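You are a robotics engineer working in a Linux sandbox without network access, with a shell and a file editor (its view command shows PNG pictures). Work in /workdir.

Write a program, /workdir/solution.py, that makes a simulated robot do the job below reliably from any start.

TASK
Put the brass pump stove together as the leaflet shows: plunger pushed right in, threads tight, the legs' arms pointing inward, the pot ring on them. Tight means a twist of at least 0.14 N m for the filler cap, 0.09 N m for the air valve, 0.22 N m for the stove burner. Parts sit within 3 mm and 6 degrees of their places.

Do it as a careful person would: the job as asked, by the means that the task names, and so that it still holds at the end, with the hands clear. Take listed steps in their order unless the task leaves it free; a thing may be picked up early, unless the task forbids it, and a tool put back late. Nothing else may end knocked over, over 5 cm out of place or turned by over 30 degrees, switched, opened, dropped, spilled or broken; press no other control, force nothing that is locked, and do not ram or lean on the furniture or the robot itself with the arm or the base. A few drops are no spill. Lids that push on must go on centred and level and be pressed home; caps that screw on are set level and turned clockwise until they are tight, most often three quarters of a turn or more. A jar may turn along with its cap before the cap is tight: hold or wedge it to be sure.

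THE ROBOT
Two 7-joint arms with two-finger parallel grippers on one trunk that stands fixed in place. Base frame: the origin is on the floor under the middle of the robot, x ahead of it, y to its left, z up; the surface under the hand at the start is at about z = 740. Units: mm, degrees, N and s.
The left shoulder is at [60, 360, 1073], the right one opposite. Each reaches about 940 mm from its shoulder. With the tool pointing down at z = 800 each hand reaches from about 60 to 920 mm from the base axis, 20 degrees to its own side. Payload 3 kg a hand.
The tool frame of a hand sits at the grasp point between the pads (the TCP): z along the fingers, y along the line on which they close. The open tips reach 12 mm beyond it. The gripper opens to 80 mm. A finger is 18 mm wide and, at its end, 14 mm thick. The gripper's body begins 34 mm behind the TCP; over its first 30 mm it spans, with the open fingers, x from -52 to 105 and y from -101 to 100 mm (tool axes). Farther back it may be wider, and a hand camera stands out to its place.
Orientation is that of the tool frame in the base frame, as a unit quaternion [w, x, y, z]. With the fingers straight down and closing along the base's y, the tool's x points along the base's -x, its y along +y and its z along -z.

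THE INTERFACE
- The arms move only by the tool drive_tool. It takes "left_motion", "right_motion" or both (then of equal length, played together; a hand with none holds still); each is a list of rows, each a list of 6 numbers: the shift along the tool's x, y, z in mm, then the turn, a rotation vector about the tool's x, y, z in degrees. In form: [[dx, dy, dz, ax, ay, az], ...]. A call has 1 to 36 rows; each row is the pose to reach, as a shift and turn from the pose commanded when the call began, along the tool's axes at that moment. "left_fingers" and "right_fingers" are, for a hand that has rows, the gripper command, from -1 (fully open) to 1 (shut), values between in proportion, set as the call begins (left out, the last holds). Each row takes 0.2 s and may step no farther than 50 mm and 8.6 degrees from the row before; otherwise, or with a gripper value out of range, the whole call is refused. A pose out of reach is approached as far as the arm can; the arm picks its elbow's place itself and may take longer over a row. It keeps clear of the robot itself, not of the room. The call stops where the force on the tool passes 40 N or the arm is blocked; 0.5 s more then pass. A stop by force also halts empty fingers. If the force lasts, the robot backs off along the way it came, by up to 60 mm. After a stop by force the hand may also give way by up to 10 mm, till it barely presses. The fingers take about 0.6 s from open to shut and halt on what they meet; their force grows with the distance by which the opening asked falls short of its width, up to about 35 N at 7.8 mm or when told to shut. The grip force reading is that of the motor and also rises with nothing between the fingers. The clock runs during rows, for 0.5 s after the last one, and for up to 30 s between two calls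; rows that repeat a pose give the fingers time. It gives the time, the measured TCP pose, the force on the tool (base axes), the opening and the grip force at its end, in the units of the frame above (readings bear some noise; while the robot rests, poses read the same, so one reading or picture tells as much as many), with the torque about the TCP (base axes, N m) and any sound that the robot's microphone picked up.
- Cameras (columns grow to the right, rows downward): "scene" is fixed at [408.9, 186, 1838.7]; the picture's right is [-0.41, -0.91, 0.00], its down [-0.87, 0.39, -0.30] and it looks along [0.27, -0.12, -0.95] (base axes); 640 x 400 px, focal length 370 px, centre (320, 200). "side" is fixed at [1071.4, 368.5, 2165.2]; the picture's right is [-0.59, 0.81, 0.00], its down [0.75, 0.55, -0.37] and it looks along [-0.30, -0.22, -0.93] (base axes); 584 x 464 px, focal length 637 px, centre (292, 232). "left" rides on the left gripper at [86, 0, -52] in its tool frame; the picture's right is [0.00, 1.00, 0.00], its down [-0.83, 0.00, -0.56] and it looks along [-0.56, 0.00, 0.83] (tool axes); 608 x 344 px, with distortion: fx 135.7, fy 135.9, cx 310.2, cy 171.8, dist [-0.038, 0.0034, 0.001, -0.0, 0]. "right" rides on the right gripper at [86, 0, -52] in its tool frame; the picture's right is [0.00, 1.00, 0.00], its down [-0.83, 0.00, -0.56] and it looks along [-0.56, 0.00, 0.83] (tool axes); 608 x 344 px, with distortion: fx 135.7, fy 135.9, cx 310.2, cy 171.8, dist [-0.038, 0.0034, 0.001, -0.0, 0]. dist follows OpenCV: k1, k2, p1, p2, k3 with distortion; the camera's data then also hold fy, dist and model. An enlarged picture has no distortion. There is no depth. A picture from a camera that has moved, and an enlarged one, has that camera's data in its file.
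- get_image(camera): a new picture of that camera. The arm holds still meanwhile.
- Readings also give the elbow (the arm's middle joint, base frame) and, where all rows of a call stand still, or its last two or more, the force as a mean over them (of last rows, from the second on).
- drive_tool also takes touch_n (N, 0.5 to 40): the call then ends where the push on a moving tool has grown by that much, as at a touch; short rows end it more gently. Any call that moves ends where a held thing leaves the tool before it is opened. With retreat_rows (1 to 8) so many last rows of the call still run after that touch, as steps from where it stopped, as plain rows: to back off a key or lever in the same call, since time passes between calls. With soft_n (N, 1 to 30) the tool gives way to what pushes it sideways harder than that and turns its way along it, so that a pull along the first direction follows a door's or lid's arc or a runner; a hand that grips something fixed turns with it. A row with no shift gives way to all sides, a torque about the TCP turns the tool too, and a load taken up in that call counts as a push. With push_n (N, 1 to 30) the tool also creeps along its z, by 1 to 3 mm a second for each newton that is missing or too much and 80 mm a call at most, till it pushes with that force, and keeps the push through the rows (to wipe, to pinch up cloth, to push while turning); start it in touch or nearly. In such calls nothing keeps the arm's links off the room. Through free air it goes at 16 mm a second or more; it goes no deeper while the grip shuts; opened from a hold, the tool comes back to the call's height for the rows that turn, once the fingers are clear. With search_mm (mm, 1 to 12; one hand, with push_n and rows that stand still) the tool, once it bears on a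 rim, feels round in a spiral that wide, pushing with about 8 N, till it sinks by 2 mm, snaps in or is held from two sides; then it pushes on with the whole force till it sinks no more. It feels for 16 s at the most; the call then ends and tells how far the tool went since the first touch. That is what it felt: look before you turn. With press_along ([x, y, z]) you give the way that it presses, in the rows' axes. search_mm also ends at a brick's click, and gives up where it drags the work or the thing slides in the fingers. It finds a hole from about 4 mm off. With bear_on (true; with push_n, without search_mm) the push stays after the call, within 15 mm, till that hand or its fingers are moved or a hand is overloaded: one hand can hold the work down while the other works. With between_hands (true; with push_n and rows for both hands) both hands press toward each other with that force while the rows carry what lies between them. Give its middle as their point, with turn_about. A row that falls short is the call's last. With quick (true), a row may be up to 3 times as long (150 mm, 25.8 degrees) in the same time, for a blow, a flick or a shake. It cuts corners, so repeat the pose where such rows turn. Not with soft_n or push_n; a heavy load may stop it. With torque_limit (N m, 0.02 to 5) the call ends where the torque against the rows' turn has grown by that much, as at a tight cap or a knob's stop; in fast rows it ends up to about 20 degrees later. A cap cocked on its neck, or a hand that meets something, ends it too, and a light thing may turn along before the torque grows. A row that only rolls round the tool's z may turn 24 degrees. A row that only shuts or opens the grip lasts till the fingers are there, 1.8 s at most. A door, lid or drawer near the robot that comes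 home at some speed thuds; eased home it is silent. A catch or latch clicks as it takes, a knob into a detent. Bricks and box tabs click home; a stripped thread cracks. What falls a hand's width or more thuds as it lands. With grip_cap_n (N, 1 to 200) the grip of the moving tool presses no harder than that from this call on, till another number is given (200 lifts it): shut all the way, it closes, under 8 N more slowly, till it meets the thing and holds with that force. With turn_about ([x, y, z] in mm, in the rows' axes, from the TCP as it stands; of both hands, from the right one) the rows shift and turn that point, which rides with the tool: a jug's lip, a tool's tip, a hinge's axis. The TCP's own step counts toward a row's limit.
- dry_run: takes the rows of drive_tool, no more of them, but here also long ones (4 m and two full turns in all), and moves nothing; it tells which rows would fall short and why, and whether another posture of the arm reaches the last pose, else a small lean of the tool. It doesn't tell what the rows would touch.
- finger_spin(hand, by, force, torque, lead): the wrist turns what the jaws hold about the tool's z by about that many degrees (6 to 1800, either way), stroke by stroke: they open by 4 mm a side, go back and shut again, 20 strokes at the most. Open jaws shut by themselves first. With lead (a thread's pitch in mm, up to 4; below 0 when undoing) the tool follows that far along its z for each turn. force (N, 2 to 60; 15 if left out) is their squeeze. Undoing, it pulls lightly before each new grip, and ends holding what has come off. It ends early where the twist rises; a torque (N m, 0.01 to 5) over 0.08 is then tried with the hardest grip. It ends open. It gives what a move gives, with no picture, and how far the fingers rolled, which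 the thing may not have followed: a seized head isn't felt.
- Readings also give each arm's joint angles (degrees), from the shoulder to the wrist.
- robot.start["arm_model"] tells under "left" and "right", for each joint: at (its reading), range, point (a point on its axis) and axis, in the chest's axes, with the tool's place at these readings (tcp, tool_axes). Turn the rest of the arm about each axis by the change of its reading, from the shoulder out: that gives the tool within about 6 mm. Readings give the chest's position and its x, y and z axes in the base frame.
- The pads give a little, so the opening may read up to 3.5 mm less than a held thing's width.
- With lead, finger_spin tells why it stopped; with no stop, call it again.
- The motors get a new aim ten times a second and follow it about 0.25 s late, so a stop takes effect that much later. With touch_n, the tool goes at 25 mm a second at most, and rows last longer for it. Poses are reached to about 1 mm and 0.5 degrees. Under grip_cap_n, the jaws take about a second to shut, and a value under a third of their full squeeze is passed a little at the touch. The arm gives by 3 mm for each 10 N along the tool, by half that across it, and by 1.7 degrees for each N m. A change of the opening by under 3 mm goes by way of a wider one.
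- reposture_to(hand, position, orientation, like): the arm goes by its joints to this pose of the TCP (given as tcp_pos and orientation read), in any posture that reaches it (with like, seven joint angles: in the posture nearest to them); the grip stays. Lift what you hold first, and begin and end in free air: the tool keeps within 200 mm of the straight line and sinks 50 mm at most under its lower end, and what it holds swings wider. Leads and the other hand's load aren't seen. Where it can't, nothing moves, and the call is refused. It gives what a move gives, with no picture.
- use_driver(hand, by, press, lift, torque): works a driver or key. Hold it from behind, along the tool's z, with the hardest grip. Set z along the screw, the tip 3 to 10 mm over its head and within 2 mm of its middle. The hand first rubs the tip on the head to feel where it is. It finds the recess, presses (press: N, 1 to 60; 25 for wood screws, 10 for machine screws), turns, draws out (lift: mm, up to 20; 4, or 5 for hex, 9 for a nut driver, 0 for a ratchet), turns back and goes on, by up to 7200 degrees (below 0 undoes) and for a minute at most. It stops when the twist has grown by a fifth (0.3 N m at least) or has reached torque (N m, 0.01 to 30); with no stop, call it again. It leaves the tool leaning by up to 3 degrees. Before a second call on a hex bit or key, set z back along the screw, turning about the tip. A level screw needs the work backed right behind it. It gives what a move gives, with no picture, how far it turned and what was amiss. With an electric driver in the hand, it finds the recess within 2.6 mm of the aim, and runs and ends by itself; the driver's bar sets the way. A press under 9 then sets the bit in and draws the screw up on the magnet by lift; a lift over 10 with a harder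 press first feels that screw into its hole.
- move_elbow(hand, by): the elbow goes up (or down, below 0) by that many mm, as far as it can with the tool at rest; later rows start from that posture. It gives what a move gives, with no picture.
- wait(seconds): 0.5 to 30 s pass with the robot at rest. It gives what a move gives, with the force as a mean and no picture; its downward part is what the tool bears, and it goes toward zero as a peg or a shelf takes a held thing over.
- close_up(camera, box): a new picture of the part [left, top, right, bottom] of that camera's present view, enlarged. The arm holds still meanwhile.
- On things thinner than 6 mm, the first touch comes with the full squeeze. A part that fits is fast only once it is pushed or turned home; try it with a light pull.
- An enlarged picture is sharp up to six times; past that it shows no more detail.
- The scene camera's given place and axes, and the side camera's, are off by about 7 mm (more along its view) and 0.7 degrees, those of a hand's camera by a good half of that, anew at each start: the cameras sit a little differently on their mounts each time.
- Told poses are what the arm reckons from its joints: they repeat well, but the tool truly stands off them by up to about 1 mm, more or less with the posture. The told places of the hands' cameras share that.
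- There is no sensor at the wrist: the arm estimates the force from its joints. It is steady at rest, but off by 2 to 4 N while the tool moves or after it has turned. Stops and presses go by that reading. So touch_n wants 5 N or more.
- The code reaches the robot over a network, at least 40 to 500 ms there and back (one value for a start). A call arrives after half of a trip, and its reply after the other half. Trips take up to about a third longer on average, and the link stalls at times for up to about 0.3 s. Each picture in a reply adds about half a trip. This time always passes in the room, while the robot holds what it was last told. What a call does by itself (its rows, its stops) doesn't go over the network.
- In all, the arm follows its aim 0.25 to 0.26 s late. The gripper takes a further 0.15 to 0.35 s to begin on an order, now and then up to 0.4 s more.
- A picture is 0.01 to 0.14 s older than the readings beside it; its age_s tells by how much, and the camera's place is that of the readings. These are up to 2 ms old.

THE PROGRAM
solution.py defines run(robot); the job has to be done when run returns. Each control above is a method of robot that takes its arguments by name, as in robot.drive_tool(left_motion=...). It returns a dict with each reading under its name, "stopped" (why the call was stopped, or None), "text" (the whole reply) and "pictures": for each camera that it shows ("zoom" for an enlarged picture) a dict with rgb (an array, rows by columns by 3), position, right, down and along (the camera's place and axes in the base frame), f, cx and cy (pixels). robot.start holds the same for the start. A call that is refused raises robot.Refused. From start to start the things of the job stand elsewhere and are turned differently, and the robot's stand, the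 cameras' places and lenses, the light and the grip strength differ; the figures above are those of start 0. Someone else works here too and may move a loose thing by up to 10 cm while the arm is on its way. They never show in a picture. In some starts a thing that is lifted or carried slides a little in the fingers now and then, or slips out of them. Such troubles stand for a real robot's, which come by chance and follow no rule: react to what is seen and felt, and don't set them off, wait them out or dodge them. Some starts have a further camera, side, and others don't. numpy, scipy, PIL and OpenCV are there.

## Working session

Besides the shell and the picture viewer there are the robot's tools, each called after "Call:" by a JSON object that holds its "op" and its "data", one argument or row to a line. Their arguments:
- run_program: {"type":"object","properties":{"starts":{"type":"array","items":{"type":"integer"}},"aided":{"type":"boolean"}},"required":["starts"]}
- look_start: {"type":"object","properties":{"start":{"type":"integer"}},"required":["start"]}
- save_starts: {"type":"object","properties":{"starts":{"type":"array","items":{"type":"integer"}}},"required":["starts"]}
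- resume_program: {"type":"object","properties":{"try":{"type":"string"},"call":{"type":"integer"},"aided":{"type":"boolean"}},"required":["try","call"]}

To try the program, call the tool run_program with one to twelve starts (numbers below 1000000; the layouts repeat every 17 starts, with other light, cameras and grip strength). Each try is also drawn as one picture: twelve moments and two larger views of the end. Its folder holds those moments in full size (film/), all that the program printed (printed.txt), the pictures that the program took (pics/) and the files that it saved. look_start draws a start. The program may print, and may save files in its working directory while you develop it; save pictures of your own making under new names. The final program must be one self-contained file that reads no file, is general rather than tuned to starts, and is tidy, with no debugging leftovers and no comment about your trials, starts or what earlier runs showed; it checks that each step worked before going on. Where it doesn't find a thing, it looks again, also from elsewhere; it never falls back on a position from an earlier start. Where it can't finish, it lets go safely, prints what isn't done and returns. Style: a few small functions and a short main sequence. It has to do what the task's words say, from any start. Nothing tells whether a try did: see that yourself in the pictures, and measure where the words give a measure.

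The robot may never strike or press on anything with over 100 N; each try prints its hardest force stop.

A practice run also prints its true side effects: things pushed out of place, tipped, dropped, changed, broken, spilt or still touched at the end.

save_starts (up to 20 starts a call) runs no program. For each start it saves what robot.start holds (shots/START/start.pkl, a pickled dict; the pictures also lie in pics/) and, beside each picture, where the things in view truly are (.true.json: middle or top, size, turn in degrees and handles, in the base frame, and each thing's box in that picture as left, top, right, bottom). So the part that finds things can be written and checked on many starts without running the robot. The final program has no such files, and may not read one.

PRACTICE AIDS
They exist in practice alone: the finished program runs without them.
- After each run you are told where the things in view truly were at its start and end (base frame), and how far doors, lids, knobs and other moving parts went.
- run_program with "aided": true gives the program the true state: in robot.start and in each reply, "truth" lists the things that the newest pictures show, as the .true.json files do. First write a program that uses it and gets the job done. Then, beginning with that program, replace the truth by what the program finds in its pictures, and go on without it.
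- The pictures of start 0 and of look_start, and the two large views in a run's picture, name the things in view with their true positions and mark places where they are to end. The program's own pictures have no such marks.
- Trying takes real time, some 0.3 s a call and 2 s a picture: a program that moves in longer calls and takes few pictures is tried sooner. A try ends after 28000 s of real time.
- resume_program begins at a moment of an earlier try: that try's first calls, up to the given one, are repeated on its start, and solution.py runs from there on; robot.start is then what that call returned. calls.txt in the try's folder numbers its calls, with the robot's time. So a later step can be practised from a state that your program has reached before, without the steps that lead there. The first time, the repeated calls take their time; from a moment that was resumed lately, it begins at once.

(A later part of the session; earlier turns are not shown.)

```bash
cd /workdir; wc -l src/*.py; cat src/k_job.py
```

```text
   89 src/a_geom.py
  100 src/b_shape.py
  153 src/c_parts.py
  164 src/d_vision.py
  168 src/e_arm.py
   54 src/f_calib.py
  207 src/g_find.py
  212 src/h_plan.py
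  168 src/i_look.py
  417 src/j_handle.py
  215 src/k_job.py
 1947 total
# ---------------------------------------------------------------- putting the stove together


def seat_goals(part):
    return [Goal(part.seat @ turn(z=spin), part.entry + 5, base=TANK) for spin in part.spins]


def seat_error(part):
    """How far a part stands off its seat: along its axis, across it, and in degrees."""
    off = inv(TANK.pose @ part.seat) @ part.pose
    spin = 0 if part.spins == ANY_SIDE else np.abs(wrap(heading(off[:3, 0]) - np.array(part.spins))).min()
    return off[2, 3], np.hypot(*off[:2, 3]), max(angle(off[:3, 2], UP), spin)


def thread_length(part):
    return part.thread.turns * part.thread.lead if part.thread else 0


def insert(room, arm):
    """Sets the held part on its seat or thread, feeling for the opening where it meets a rim."""
    part, rest = arm.load, thread_length(arm.load)
    for _ in range(3):
        if part is PLUNGER:
            travel(room, arm, TANK.pose @ upright(30, 0, 190, 180))
            sight(arm, TANK)
        goal = carry(room, arm, seat_goals(part))
        sight_load(arm)
        if part is not PLUNGER:
            sight(arm, TANK)
        short = lower(arm, goal, rest)
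        if short > rest + 2:
            arm.drive(np.zeros((3, 6)), push_n=7, search_mm=4, press_along=(-arm.hold[:3, 2]).tolist())
            short = seat_error(part)[0]
        if part.thread:
            part.thread.to_go = 360 * part.thread.turns
        # A thread may have caught, and would lift the tank if the part were drawn back.
        if part.thread or short < 4:
            return let_go(arm)
        arm.glide(arm.pose @ shift(*(goal.way - short) * arm.hold[:3, 2]), 4)
    raise Trouble(f"the {part.name} does not go into its place")


def free_yaws(room, arm, part):
    """The cost, and the lowest and highest yaw, of the longest free swing of the hand about a part on its thread."""
    obstacles, grip = Obstacles(room, arm, part), part.grips[0]
    point = apply(TANK.pose @ part.seat @ grip.at @ PADS, UP)
    posture, boxes = arm.posture(upright(*point)), hand_boxes(grip.width, part.thread.opening, 2)
    yaws = np.arange(-140, 141, 10) - posture.roll - 45 * arm.sign
    runs, _ = ndimage.label([obstacles.admit(upright(*point, yaw), boxes) for yaw in yaws])
    if not runs.any():
        return np.inf, 0, 0
    low, high = yaws[runs == np.bincount(runs)[1:].argmax() + 1][[0, -1]]
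    return 4 * posture.strain - (high - low) / 100 + distance(arm.pose[:3, 3], point) / 1000, low, high


def stroke(arm, part, degrees, bear_down):
    """Grips, turns and opens again. Tells how far the hand turned, and against what twist at the end."""
    thread, final = part.thread, part.thread.to_go < 5
    # Pushing down holds the tank; on the burner's flange it also adds to the fingers' grip.
    push = {"push_n": 12} if part is BURNER and final else {"push_n": 8} if bear_down else {}
    arm.set_fingers(0, 22 if part is VALVE else 200)
    turned = arm.roll(degrees, thread.lead, **push)
    thread.to_go -= turned
    # Only a tight valve pries the fingers apart.
    felt, held = arm.width > part.grips[0].width + 1.5 if part is VALVE else final, arm.twist
    arm.set_fingers(thread.opening)
    return turned, felt * (held - arm.twist)


def is_tight(part, twists):
    """Whether the last twists show a tight thread. One alone is too noisy for that, unless it pried the fingers."""
    return (twists[-1] if part is VALVE else np.median(twists[-5:])) > part.thread.tight


def screw(room, part):
    """Turns a part clockwise, stroke by stroke, till it is tight."""
    thread, period = part.thread, part.period or 1
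    (_, low, high), arm = min(((free_yaws(room, arm, part), arm) for arm in room.arms), key=lambda pair: pair[0])
    if high - low < period + 25:
        raise Trouble(f"there is no room to turn the {part.name}")
    thread.to_go = max(thread.to_go, 0)
    yaw, twists, stood = high - (high - heading(part.pose[:3, 0])) % period, [0] * 5, TANK.pose

    def on_part():
        rise = max(thread.to_go, 0) / 360 * thread.lead
        return upright(*apply(TANK.pose @ part.seat @ part.grips[0].at @ PADS, rise * UP), yaw)

    arm.set_fingers(thread.opening)
    travel(room, arm, shift(z=STAND_OFF) @ on_part())
    sight(arm, TANK)
    arm.glide(shift(z=22) @ on_part(), 5)
    arm.glide(on_part(), 3, touch_n=14)
    while not is_tight(part, twists) and thread.to_go > -360 * thread.turns and len(twists) < 80:
        if yaw - low < 20:
            back = (high - yaw) // period * period
            yaw += back
            arm.roll(-back)
        sight(arm, TANK)
        arm.glide(on_part())
        turns_along = angle(TANK.pose[:3, 0], stood[:3, 0]) > 3
        turned, twist = stroke(arm, part, min(yaw - low, max(thread.to_go, 18, -thread.to_go / 5)), turns_along)
        yaw, twists = yaw - turned, [*twists, twist]
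    part.pose, thread.felt_tight = shift(*(TANK.pose @ part.seat)[:3, 3]) @ turn(z=yaw), is_tight(part, twists)
    let_go(arm)


def check_seat(room, part):
    """Looks at a part on the stove, and tells how far it stands off its seat."""
    arm = min(room.arms, key=lambda arm: distance(arm.pose[:3, 3], part.middle))
    arm.open_wide()
    before = TANK.pose
    sight(arm, TANK)
    part.pose = TANK.pose @ inv(before) @ part.pose
    shot, axis = arm.shoot(part.points), (TANK.pose @ part.seat)[:3, 2]
    across = unit(cross(axis, part.middle - shot.eye))
    freedom = block_diag([0.4 * cross(across, axis), 2 * across, 3 * axis], [*3 * AXES, 10 * axis])
    track(part, shot, part.middle, [axis] * bool(part.period), np.array([across, axis]), freedom)
    return seat_error(part)


def is_near_seat(part):
    """Whether a part is on its seat, or on the thread that leads there."""
    along, across, degrees = seat_error(part)
    if part.thread:
        return abs(along) < part.entry + 2 and across < 5 and degrees < 20
    return np.hypot(along, across) < part.play and degrees < 6


def fit_part(room, part):
    """Brings one part from wherever it lies onto its seat, tightens it, and checks how it sits."""
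    # The legs are alike. One that has fallen goes last, into the socket that both hands reach.
    if part in LEGS and part.pose[2, 2] < 0.7 < LEGS[-1].pose[2, 2] and not holder(room, part):
        part.pose, LEGS[-1].pose = LEGS[-1].pose, part.pose
    if holder(room, part) or not is_near_seat(part):
        insert(room, fetch(room, part, seat_goals(part)))
        check_seat(room, part)
    if part.thread and is_near_seat(part):
        screw(room, part)
        check_seat(room, part)
    along, across, degrees = seat_error(part)
    if np.hypot(along, across) > part.play or degrees > 6:
        raise Trouble(f"the {part.name} sits {np.hypot(along, across):.1f} mm and {degrees:.0f} degrees off its place")
    TANK.riders, part.in_doubt = (*TANK.riders, part), False


def restore_board(room, board):
    """Slides the burner board back to where it stood."""
    drag_board(room, room.board_home)
    if np.abs(as_row(inv(room.board_home) @ board.pose)).max() > 15:
        raise Trouble(f"the {board.name} is not back in its place")
    room.board_home = None


# ---------------------------------------------------------------- the whole job


def free_hands(room, kept=None):
    """Draws the hands back from whatever they were at, and gets them rid of all but the thing to be kept."""
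    for arm in sorted(room.arms, key=lambda arm: bool(arm.load)):
        if arm.load in PARTS and arm.load is not kept:
            put_away(room, arm)
        elif arm.load in PARTS:
            travel(room, arm, arm.home)
        elif distance(arm.pose[:3, 3], arm.home[:3, 3]) > 20:
            let_go(arm)


def clear_doubts(room, needed):
    """Looks again at all that may have moved. Only the needed things have to be found."""
    for thing in (*needed, *known(*needed)):
        if thing.in_doubt and not holder(room, thing):
            with suppress(() if thing in needed else Trouble):
                refind(room, thing)


def persist(room, step, thing):
    """Tries a step on a thing, looking afresh after each trouble. Tells whether it has worked in the end."""
    for attempt in range(8):
        try:
            if attempt:
                TANK.in_doubt = thing.in_doubt = True
                free_hands(room, thing if attempt % 3 else None)
            clear_doubts(room, (TANK, thing))
            step(room, thing)
            return True
        except Trouble as trouble:
            print(f"Trouble: {trouble}.")
    return False


def withdraw(room):
    """Sets down what is still held, parks the arms and tells what is not done."""
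    for arm in room.arms * 2:
        with suppress(Trouble):
            free_hands(room)
            travel(room, arm, arm.home)
    for part in PARTS:
        if part not in TANK.riders:
            print(f"Not done: the {part.name} is not in its place.")
        elif part.thread and not part.thread.felt_tight:
            print(f"Not done: the {part.name} is screwed down, but was not felt to be tight.")


def run(robot):
    room, shots = survey(robot)
    find_all(room, shots)
    for part in PARTS:
        if TANK.in_doubt or tank_cost(room, TANK.pose) > 2:
            persist(room, place_tank, TANK)
        done = persist(room, fit_part, part)
        if room.board_home is not None:
            persist(room, restore_board, BURNER_BOARD)
        if not done:
            break
    withdraw(room)
```

```bash
cd /workdir; cat src/j_handle.py
```

```text
# ---------------------------------------------------------------- handling


def holder(room, thing):
    return next((arm for arm in room.arms if arm.load is thing), None)


def take(room, thing, grasp):
    """Brings the hand to the thing, looks once more, and shuts the fingers on it."""
    arm, planned, thing.in_doubt = grasp.arm, thing.middle, True
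    arm.set_fingers(grasp.opening)
    travel(room, arm, thing.pose @ grasp.at @ shift(z=-STAND_OFF))
    sight(arm, thing)
    if distance(thing.middle, planned) > 4 and thing is not arm.other.load:
        raise Trouble(f"the {thing.name} has moved")
    pose = thing.pose @ grasp.at
    near, thing.misses = pose @ shift(z=-28), (*thing.misses, pose)
    arm.follow(arm.line(arm.pose, near, 5) + arm.line(near, pose, 4), touch_n=14)
    if distance(arm.pose[:3, 3], pose[:3, 3]) > 3:
        raise Trouble(f"the fingers met something beside the {thing.name}")
    arm.set_fingers(0)
    if abs(arm.width - grasp.width) > min(3.5, grasp.width / 2):
        arm.set_fingers(grasp.opening)
        raise Trouble(f"the fingers missed the {thing.name}")
    if thing is arm.other.load:
        let_go(arm.other)
    thing.misses = ()
    arm.load, arm.hold, arm.held_width = thing, inv(arm.pose) @ thing.pose @ turn(z=grasp.skew), arm.width


def pick_up(room, thing, grasp):
    take(room, thing, grasp)
    arm = grasp.arm
    way = Obstacles(room, arm, thing).way_out(arm.pose, hand_boxes(arm.width, arm.width, 1))
    if arm.glide(risen(arm.pose, way, STAND_OFF), 6):
        raise Trouble(f"the {thing.name} does not come free")


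def let_go(arm):
    arm.load = None
    arm.set_fingers(arm.width + 12)
    arm.glide(arm.pose @ shift(z=-STAND_OFF))


def easiest(room, arm, goals):
    """The easiest of the goals for the load as it is held, or None."""
    grasp = Grasp(arm, inv(arm.hold), arm.width, 0)
    return best_goal(grasp, arm.load, goals, Obstacles(room, arm, arm.load), 0)[1]


def carry(room, arm, goals):
    """Brings the load over the easiest of the goals, and tells which that is."""
    if not (goal := easiest(room, arm, goals)):
        raise Trouble(f"the {arm.load.name} cannot be brought anywhere as it is held")
    travel(room, arm, goal.hover() @ inv(arm.hold))
    return goal


def lower(arm, goal, rest=0):
    """Moves the load toward the goal, past light touches, till it bears. Tells how many mm it stays short of it."""
    start, short = goal.short_by(goal.way) @ inv(arm.hold), goal.way
    arm.glide(start, 5, touch_n=15)
    for _ in range(4):
        end = start @ shift(*(rest - 3 - short) * arm.hold[:3, :3] @ goal.axis)
        touched = arm.follow([start, start] + arm.line(start, end, 1.5), touch_n=7)
        start, before, short = arm.pose, short, (inv(goal.pose) @ arm.load.pose)[:3, 3] @ goal.axis
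        if not (touched and rest + 1 < short < before - 1.5):
            break
    return short


def set_down(room, arm, goals):
    thing, goal = arm.load, carry(room, arm, goals)
    sight_load(arm)
    lower(arm, goal)
    let_go(arm)
    refind(room, thing)


def widened(points, by):
    return (thin(points, 20)[:, None] + by * np.c_[polygon(8), np.zeros(8)]).reshape(-1, 3)


def stove_zone(pose):
    """Points all over the room that the work on a tank at that pose needs."""
    return widened(apply(pose, np.r_[TANK.shape.shell, np.outer(range(120, 281, 20), [1, 0, 0])]), 45)


def free_spots(room, thing, shunned, radius):
    """For each arm, and for both, a few level, roomy spots away from the shunned points, with their costs."""
    spots = CELLS[::4, ::4].reshape(-1, 3)
    floors = np.array([floor_under(spots + [*(radius + 10) * side, 0]) for side in polygon(12)])
    points = np.concatenate([shunned, *(other.points for other in known(thing, *BOARDS)),
                             *(board.points[board.points[:, 2] > TABLE + 14] for board in known(TANK, *PARTS))])
    space = np.minimum(cKDTree(points[:, :2]).query(spots[:, :2])[0] - 20, room.from_edge(spots) - 10) - radius
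    reaches = [distance(spots[:, :2], arm.shoulder[:2]) for arm in room.arms]
    for reach in reaches + [np.maximum(*reaches)] * (thing is PLUNGER):
        cost = 60 / space.clip(1, 60) + ((reach - 700).clip(0) / 50) ** 2 + distance(spots, thing.middle) / 200
        cost += (150 - np.abs(spots[:, 1:2] - room.walls).min(1)).clip(0) / 30
        cost[(space < 5) | (np.ptp(floors, axis=0) > 0)] = np.inf
        yield from (([*spots[k, :2], floors[0, k]], cost[k]) for k in np.argsort(cost)[:24:8] if cost[k] < 30)


def free_goals(room, thing, shunned, cost=0):
    """Goals on free spots, with the thing upright or, at a price, in another way that it lies still."""
    def lies_free(points):
        return np.ptp(floor_under(points)) == 0 and room.from_edge(points).min() > 8 and others.clear_of(points + 6 * UP, 4)

    others, slim = Obstacles(room, room.arms[0], thing, alone=True), thing in (PLUNGER, *LEGS)
    spots = free_spots(room, thing, shunned, thing.shape.radius / (2 if slim else 1))
    stances = [(turn(x=tilt) @ turn(z=spin) @ shift(*-thing.shape.middle), cost + 9 * bool(tilt))
               for tilt in thing.tilts for spin in range(0, 360, (thing.period or 30) if tilt % 180 else 360)]
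    goals = [Goal(shift(*spot - lowest * UP) @ turn(z=yaw) @ lying, 6, price + own, lying[2, :3])
             for (spot, own), (lying, price) in product(spots, stances)
             for lowest, yaw in product([apply(lying, thing.shape.skin)[:, 2].min()], range(0, 360, 45))]
    return [goal for goal in goals if not slim or lies_free(apply(goal.pose, thing.shape.shell))]


MEETINGS = [Goal(shift(x, 0, TABLE + z) @ turn(z=sign * yaw) @ turn(x=sign * 90) @ turn(z=spin), 0,
                 12 + (z - x + 2 * abs(yaw)) / 100, sides=(sign,))
            for x, z, yaw, sign, spin in product((640, 590), (270, 340), (0, 25, -25), (1, -1), ANY_SIDE)]


def is_stowed(part):
    """Whether a part is still in its own holder on the burner board."""
    return part in ON_BURNER_BOARD and distance(part.pose[:3, 3], (BURNER_BOARD.pose @ ON_BURNER_BOARD[part])[:3, 3]) < 10


def stopovers(room, thing):
    """Goals at which the thing can be passed to the other hand, and goals at which it can be set down."""
    shunned = widened(TANK.points, 30) if thing is PLUNGER else stove_zone(TANK.pose)
    spots = free_goals(room, thing, shunned, 30 if thing in (VALVE, PLUNGER, *LEGS) else 8)
    return MEETINGS * int(thing.pose[2, 2] < (0.7 if thing in LEGS else -0.3)), spots * (not is_stowed(thing))


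def easy_goals(room, arm, goals, count):
    """The easiest few of the goals for the load as it is held, one after another."""
    rest = list(goals)
    while len(goals) - len(rest) < count and (goal := easiest(room, arm, rest)):
        rest.remove(goal)
        yield goal


def hand_over(room, arm, meetings, goals):
    """Passes the load to the other hand, if that one can then get it to one of the goals. Tells whether it could."""
    thing, stood = arm.load, arm.pose
    for meeting in easy_goals(room, arm, meetings, 8):
        arm.note_pose(meeting.pose @ inv(arm.hold))
        grasp = plan(room, thing, goals)
        arm.note_pose(stood)
        if grasp:
            carry(room, arm, [meeting])
            pick_up(room, thing, grasp)
            return True
    return False


def helpful_spots(room, arm, spots, goals):
    """The easiest spot from which the load can be taken to one of the goals; failing that, all of the spots."""
    thing, held = arm.load, arm.load.pose
    for spot in easy_goals(room, arm, spots, 30):
        arm.load, thing.pose = None, spot.pose
        grasp = plan(room, thing, goals + MEETINGS * (thing in LEGS))
        arm.load, thing.pose = thing, held
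        if grasp and grasp.cost < 33:
            return [spot]
    return spots


def fetch(room, thing, goals):
    """Gives an arm that holds the thing so that it can reach one of the goals.

    Where no single grasp will do, the thing is first set down in a better place or passed to the other hand.
    """
    for attempt in range(9):
        if not (arm := holder(room, thing)) or not attempt:
            meetings, spots = stopovers(room, thing)
        if not arm and (grasp := plan(room, thing, goals + meetings + spots)):
            pick_up(room, thing, grasp)
        elif not arm:
            make_way(room, thing, goals)
        elif (goal := easiest(room, arm, goals + meetings + spots)) in goals:
            return arm
        elif goal in meetings and hand_over(room, arm, meetings, goals + spots * (thing in SMALL_PARTS)):
            continue
        elif easiest(room, arm, spots):
            set_down(room, arm, helpful_spots(room, arm, spots, goals))
        else:
            put_away(room, arm)
            refind(room, thing)
    raise Trouble(f"no hand can get a good hold of the {thing.name}")


def put_away(room, arm):
    """Lowers the load onto a free spot till it touches, however it hangs in the hand, and lets go."""
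    thing, radius, places = arm.load, arm.load.shape.radius, []
    hover = shift(z=2 * radius + 20)
    for share in (1, 0.5):
        for (x, y, z), cost in free_spots(room, thing, stove_zone(TANK.pose), share * radius):
            pose = upright(x, y, z + 13) @ shift(*-apply(arm.hold, thing.shape.middle)[:2])
            places.append((cost - 20 * share + awkwardness(arm, hover @ pose), pose))
    cost, pose = min(places, key=lambda place: place[0], default=(np.inf, None))
    if np.isinf(cost):
        raise Trouble(f"there is no free spot for the {thing.name}")
    travel(room, arm, hover @ pose)
    arm.glide(pose, 3, touch_n=7)
    let_go(arm)
    thing.move_to(fallen(thing))


def move(room, thing, goals):
    set_down(room, fetch(room, thing, goals), goals)


def on_board(board):
    return [part for part in known(TANK, *TANK.riders, *BOARDS) if part.points[:, 2].min() > TABLE + 8
            and BOARD.contains(apply(inv(board.pose), [part.middle]) * [1, 1, 0] + UP)[0]]


def drag(room, thing, grasp, path):
    """Slides a thing over the table, through the poses of the path."""
    take(room, thing, grasp)
    grasp.arm.follow([thing.pose @ inv(path[0]) @ pose @ inv(grasp.arm.hold) for pose in path], touch_n=25)
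    let_go(grasp.arm)
    refind(room, thing)


def drag_board(room, pose):
    """Slides the burner board to a pose by one of the plunger's empty cradles."""
    board = BURNER_BOARD
    board.riders = on_board(board)
    if not (grasp := plan(room, board, [Goal(pose, 0)])):
        raise Trouble("the burner board cannot be taken hold of")
    drag(room, board, grasp, [board.pose @ as_pose(k / 30 * as_row(inv(board.pose) @ pose)) for k in range(31)])
    board.riders = ()


def would_free(room, thing, goals, other, pose):
    """The grasp for the thing if the other one stood at that pose, or None."""
    stood = other.pose
    other.move_to(pose)
    grasp = plan(room, thing, sum(stopovers(room, thing), goals))
    other.move_to(stood)
    return grasp


def board_aside(room, thing, goals):
    """Slides the burner board to a free place nearby where it leaves room to take the thing. Tells whether it could."""
    board = BURNER_BOARD
    board.riders = on_board(board)
    others = cKDTree(np.concatenate([other.points for other in known(board, *board.riders)]))
    slack, found = min(others.query(board.points)[0].min() - 4, 10), []
    for way in sorted(product(range(-60, 1, 30), range(-180, 181, 30), [0]), key=np.linalg.norm)[1:]:
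        swept = np.concatenate([board.points + share * np.array(way) for share in (0.3, 0.6, 1)])
        pose = shift(*way) @ board.pose
        if (len(found) < 3 and others.query(swept)[0].min() > slack and room.from_edge(swept).min() > 10
                and plan(room, board, [Goal(pose, 0)]) and (grasp := would_free(room, thing, goals, board, pose))):
            found.append((grasp.cost, pose))
    board.riders = ()
    if found:
        room.board_home = board.pose if room.board_home is None else room.board_home
        drag_board(room, min(found, key=lambda pair: pair[0])[1])
    return bool(found)


def tank_aside(room, thing, goals):
    """Tows the tank to where it leaves room to take the thing. Tells whether it could."""
    def cost(pose):
        gained = distance(pose[:3, 3], thing.middle) - distance(TANK.pose[:3, 3], thing.middle)
        return tank_cost(room, pose) - min(gained, 60) / 20

    return (plan(room, thing, sum(stopovers(room, thing), goals), TANK, *TANK.riders)
            and tow_tank(room, cost, 60, lambda pose: would_free(room, thing, goals, TANK, pose)))


def nudges(room, arm, thing):
    """Costs and paths of the shut fingertips that push the thing over the table toward more room."""
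    skin, others = apply(thing.pose, thing.shape.skin), Obstacles(room, arm, thing)
    for yaw in ANY_SIDE:
        way, own = turn(z=yaw)[:3, 0], apply(turn(z=-yaw), skin - thing.middle)
        tips = thing.middle + np.outer(np.arange(-22, 60, 8) + own[np.abs(own[:, 1]) < 16, 0].min(), way)
        tips[:, 2], pushed = floor_under(tips).max() + 1.5, skin + 65 * way
        space = min(others.tree.query(pushed + 30 * UP)[0].min(), 3 * room.from_edge(pushed).min() - 60, 90)
        far = max(min(distance(pushed.mean(0)[:2], either.shoulder[:2]) for either in room.arms) - 700, 0)
        low_enough = tips[0, 2] < skin[:, 2].max() - 4
        if space > 15 and low_enough and all(others.clear_of(skin + length * way + 3 * UP, 1.5) for length in range(15, 66, 10)):
            for side, lean in product(range(0, 360, 90), (0, 18, -18, 35)):
                hand = upright(0, 0, abs(lean) / 5, yaw + side) @ turn(y=lean) @ shift(z=-12)
                path = [shift(*tip) @ hand for tip in tips]
                yield awkwardness(arm, path[0]) / 3 + awkwardness(arm, path[-1]) + far / 10 - space / 8, path


def nudge(room, thing):
    """Pushes a thing that cannot be taken as it lies a little way off. Tells whether it could."""
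    boxes, found = hand_boxes(0, 0, 1.5), [(arm, *push) for arm in room.arms for push in nudges(room, arm, thing)]
    obstacles = {arm: (Obstacles(room, arm), Obstacles(room, arm, thing)) for arm in room.arms}
    for arm, _, path in sorted(found, key=lambda push: push[1]):
        everything, others = obstacles[arm]
        if everything.let_in(path[0], boxes) and all(others.let_in(pose, boxes) for pose in path):
            arm.set_fingers(0)
            travel(room, arm, path[0] @ shift(z=-STAND_OFF))
            arm.follow(arm.line(arm.pose, path[0], 5) + path, touch_n=14)
            thing.move_to(arm.pose @ inv(path[1]) @ thing.pose)
            arm.glide(arm.pose @ shift(z=-STAND_OFF))
            refind(room, thing)
            return True
    return False


def make_way(room, thing, goals):
    """Moves aside what keeps the hands from the thing or from its place."""
    wanted = np.r_[thing.points, apply(goals[0].hover(), thing.shape.shell)]
    gaps = {other: distance(wanted, other.middle).min() - other.shape.radius
            for other in known(thing, TANK, *TANK.riders, PLUNGER, *LEGS, *BOARDS)}
    for other in sorted(gaps, key=gaps.get):
        if gaps[other] < 130 and plan(room, thing, sum(stopovers(room, thing), goals), other):
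            return move(room, other, free_goals(room, other, np.r_[widened(wanted, 60), stove_zone(TANK.pose)]))
    if not (PLUNGER in TANK.riders and board_aside(room, thing, goals) or tank_aside(room, thing, goals)
            or not is_stowed(thing) and nudge(room, thing)):
        raise Trouble(f"no hand can get at the {thing.name}")


# ---------------------------------------------------------------- a good place for the tank


def loose_parts():
    return [part for part in known(*TANK.riders) if part in SMALL_PARTS]


def in_the_way(pose):
    """The loose parts that a tank at that pose would stand on or hem in, the tallest first."""
    def near(part, along_tube, gap):
        return distance(part.points[:, :2], apply(pose, (along_tube, 0, 0))[:2]).min() < gap

    return sorted((part for part in loose_parts() if near(part, 0, 112 if part.pose[2, 2] > 0.99 else 135)
                   or near(part, 100, 35) or part is BURNER and near(part, 160, 110)), key=lambda part: -part.middle[2])


def tank_cost(room, pose):
    """How awkward the job is with the tank at a pose."""
    left, right = (arm.shoulder[:2] for arm in room.arms)
    sockets = apply(pose, [at[:3, 3] for at in SOCKETS])
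    far = np.array([distance(apply(pose, NECK[:3, 3])[:2], left) - 700, *distance(pose[:2, 3], [left, right]) - 720,
                    distance(sockets[:, :2], right).max() - 755, apply(pose, (200, 0, 0))[1] - 40,
                    600 - distance(apply(pose, (200, 0, 0))[:2], right)])
    return ((far.clip(0) / 45) ** 2).sum() + (wrap(heading(pose[:3, 0]) + 105) / 45) ** 4


def stands_free(room, obstacles, pose, margin):
    points = apply(pose, TANK.shape.shell)
    return room.from_edge(points[points[:, 2] < TABLE + 15]).min() > 18 and obstacles.clear_of(points, margin)


def tank_place(room, stuck):
    """The best pose for the tank, which may be the one that it has."""
    fixed = Obstacles(room, room.arms[1], TANK, *TANK.riders, *loose_parts(), alone=True)

    def cost(pose):
        clearing = sum(30 if part in stuck else 6 if part is VALVE or part.pose[2, 2] < 0.5 else 2.5
                       for part in in_the_way(pose))
        return tank_cost(room, pose) + clearing + 2 * (pose is not TANK.pose)

    poses = [shift(x, y, TABLE) @ turn(z=yaw)
             for x, y, yaw in product(range(640, 841, 20), range(-120, 141, 20), range(-180, -29, 15))]
    for pose in sorted([*poses, TANK.pose], key=cost):
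        pushes = (pose @ upright(x, 0, 43, 180) for x in (120, 160, 200))
        if ((pose is TANK.pose or stands_free(room, fixed, pose, 14))
                and all(fixed.let_in(push, hand_boxes(20, 34, 10)) for push in pushes)):
            return pose
    raise Trouble("there is no place to work on the tank")


def tow_paths(grip):
    """The ways that the tank goes of its own accord when led by a grip: it swings about its far side, and trails."""
    out = unit(grip.at[:3, 3] * [1, 1, 0])
    for swing, pull in product(range(-120, 121, 10), range(0, 201, 20)):
        path = [TANK.pose @ about(-90 * out, turn(z=yaw)) for yaw in np.linspace(0, swing, abs(swing) // 3 + 1)]
        yield path + [path[-1] @ shift(*way * out) for way in range(10, pull + 1, 10)]


def tow_tank(room, cost, limit, helps=lambda pose: True):
    """Leads the tank by its pump tube or a socket to the cheapest pose that helps. Tells whether there was a way."""
    obstacles = {arm: Obstacles(room, arm, TANK, *TANK.riders) for arm in room.arms}
    tows = [(grip, path) for grip in TANK.grips for path in tow_paths(grip) if len(path) > 1 and cost(path[-1]) < limit]
    for grip, path in sorted(tows, key=lambda tow: cost(tow[1][-1])):
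        free = all(stands_free(room, obstacles[room.arms[0]], path[k], min(2 * k, 14)) for k in range(len(path))[:0:-2])
        grasp = free and plan(room, replace(TANK, grips=[grip]), [Goal(path[-1], 0)], TANK)
        if (grasp and all(obstacles[grasp.arm].admit(pose @ grasp.at, hand_boxes(0, grip.width, 6)) for pose in path)
                and helps(path[-1])):
            drag(room, TANK, grasp, path)
            return True
    return False


def place_tank(room, tank):
    """Stands the tank where both hands can work on it, having moved aside what lies there."""
    def off(pose):
        return distance(pose[:3, 3], goal[:3, 3]) + 2.5 * angle(pose[:3, 0], goal[:3, 0])

    stuck = []
    for _ in range(16):
        goal = tank_place(room, stuck)
        blocking = [part for part in in_the_way(goal) if part not in stuck]
        if not blocking and goal is not tank.pose:
            if tow_tank(room, off, off(tank.pose) - 8):
                stuck = []
                continue
            blocking = [part for part in loose_parts() if part not in stuck and distance(part.middle, tank.middle) < 190]
        if goal is tank.pose or not blocking:
            return
        spots = free_goals(room, blocking[0], np.r_[stove_zone(goal), stove_zone(tank.pose)])
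        if plan(room, blocking[0], spots) or tank_aside(room, blocking[0], spots):
            move(room, blocking[0], spots)
        else:
            stuck.append(blocking[0])
```

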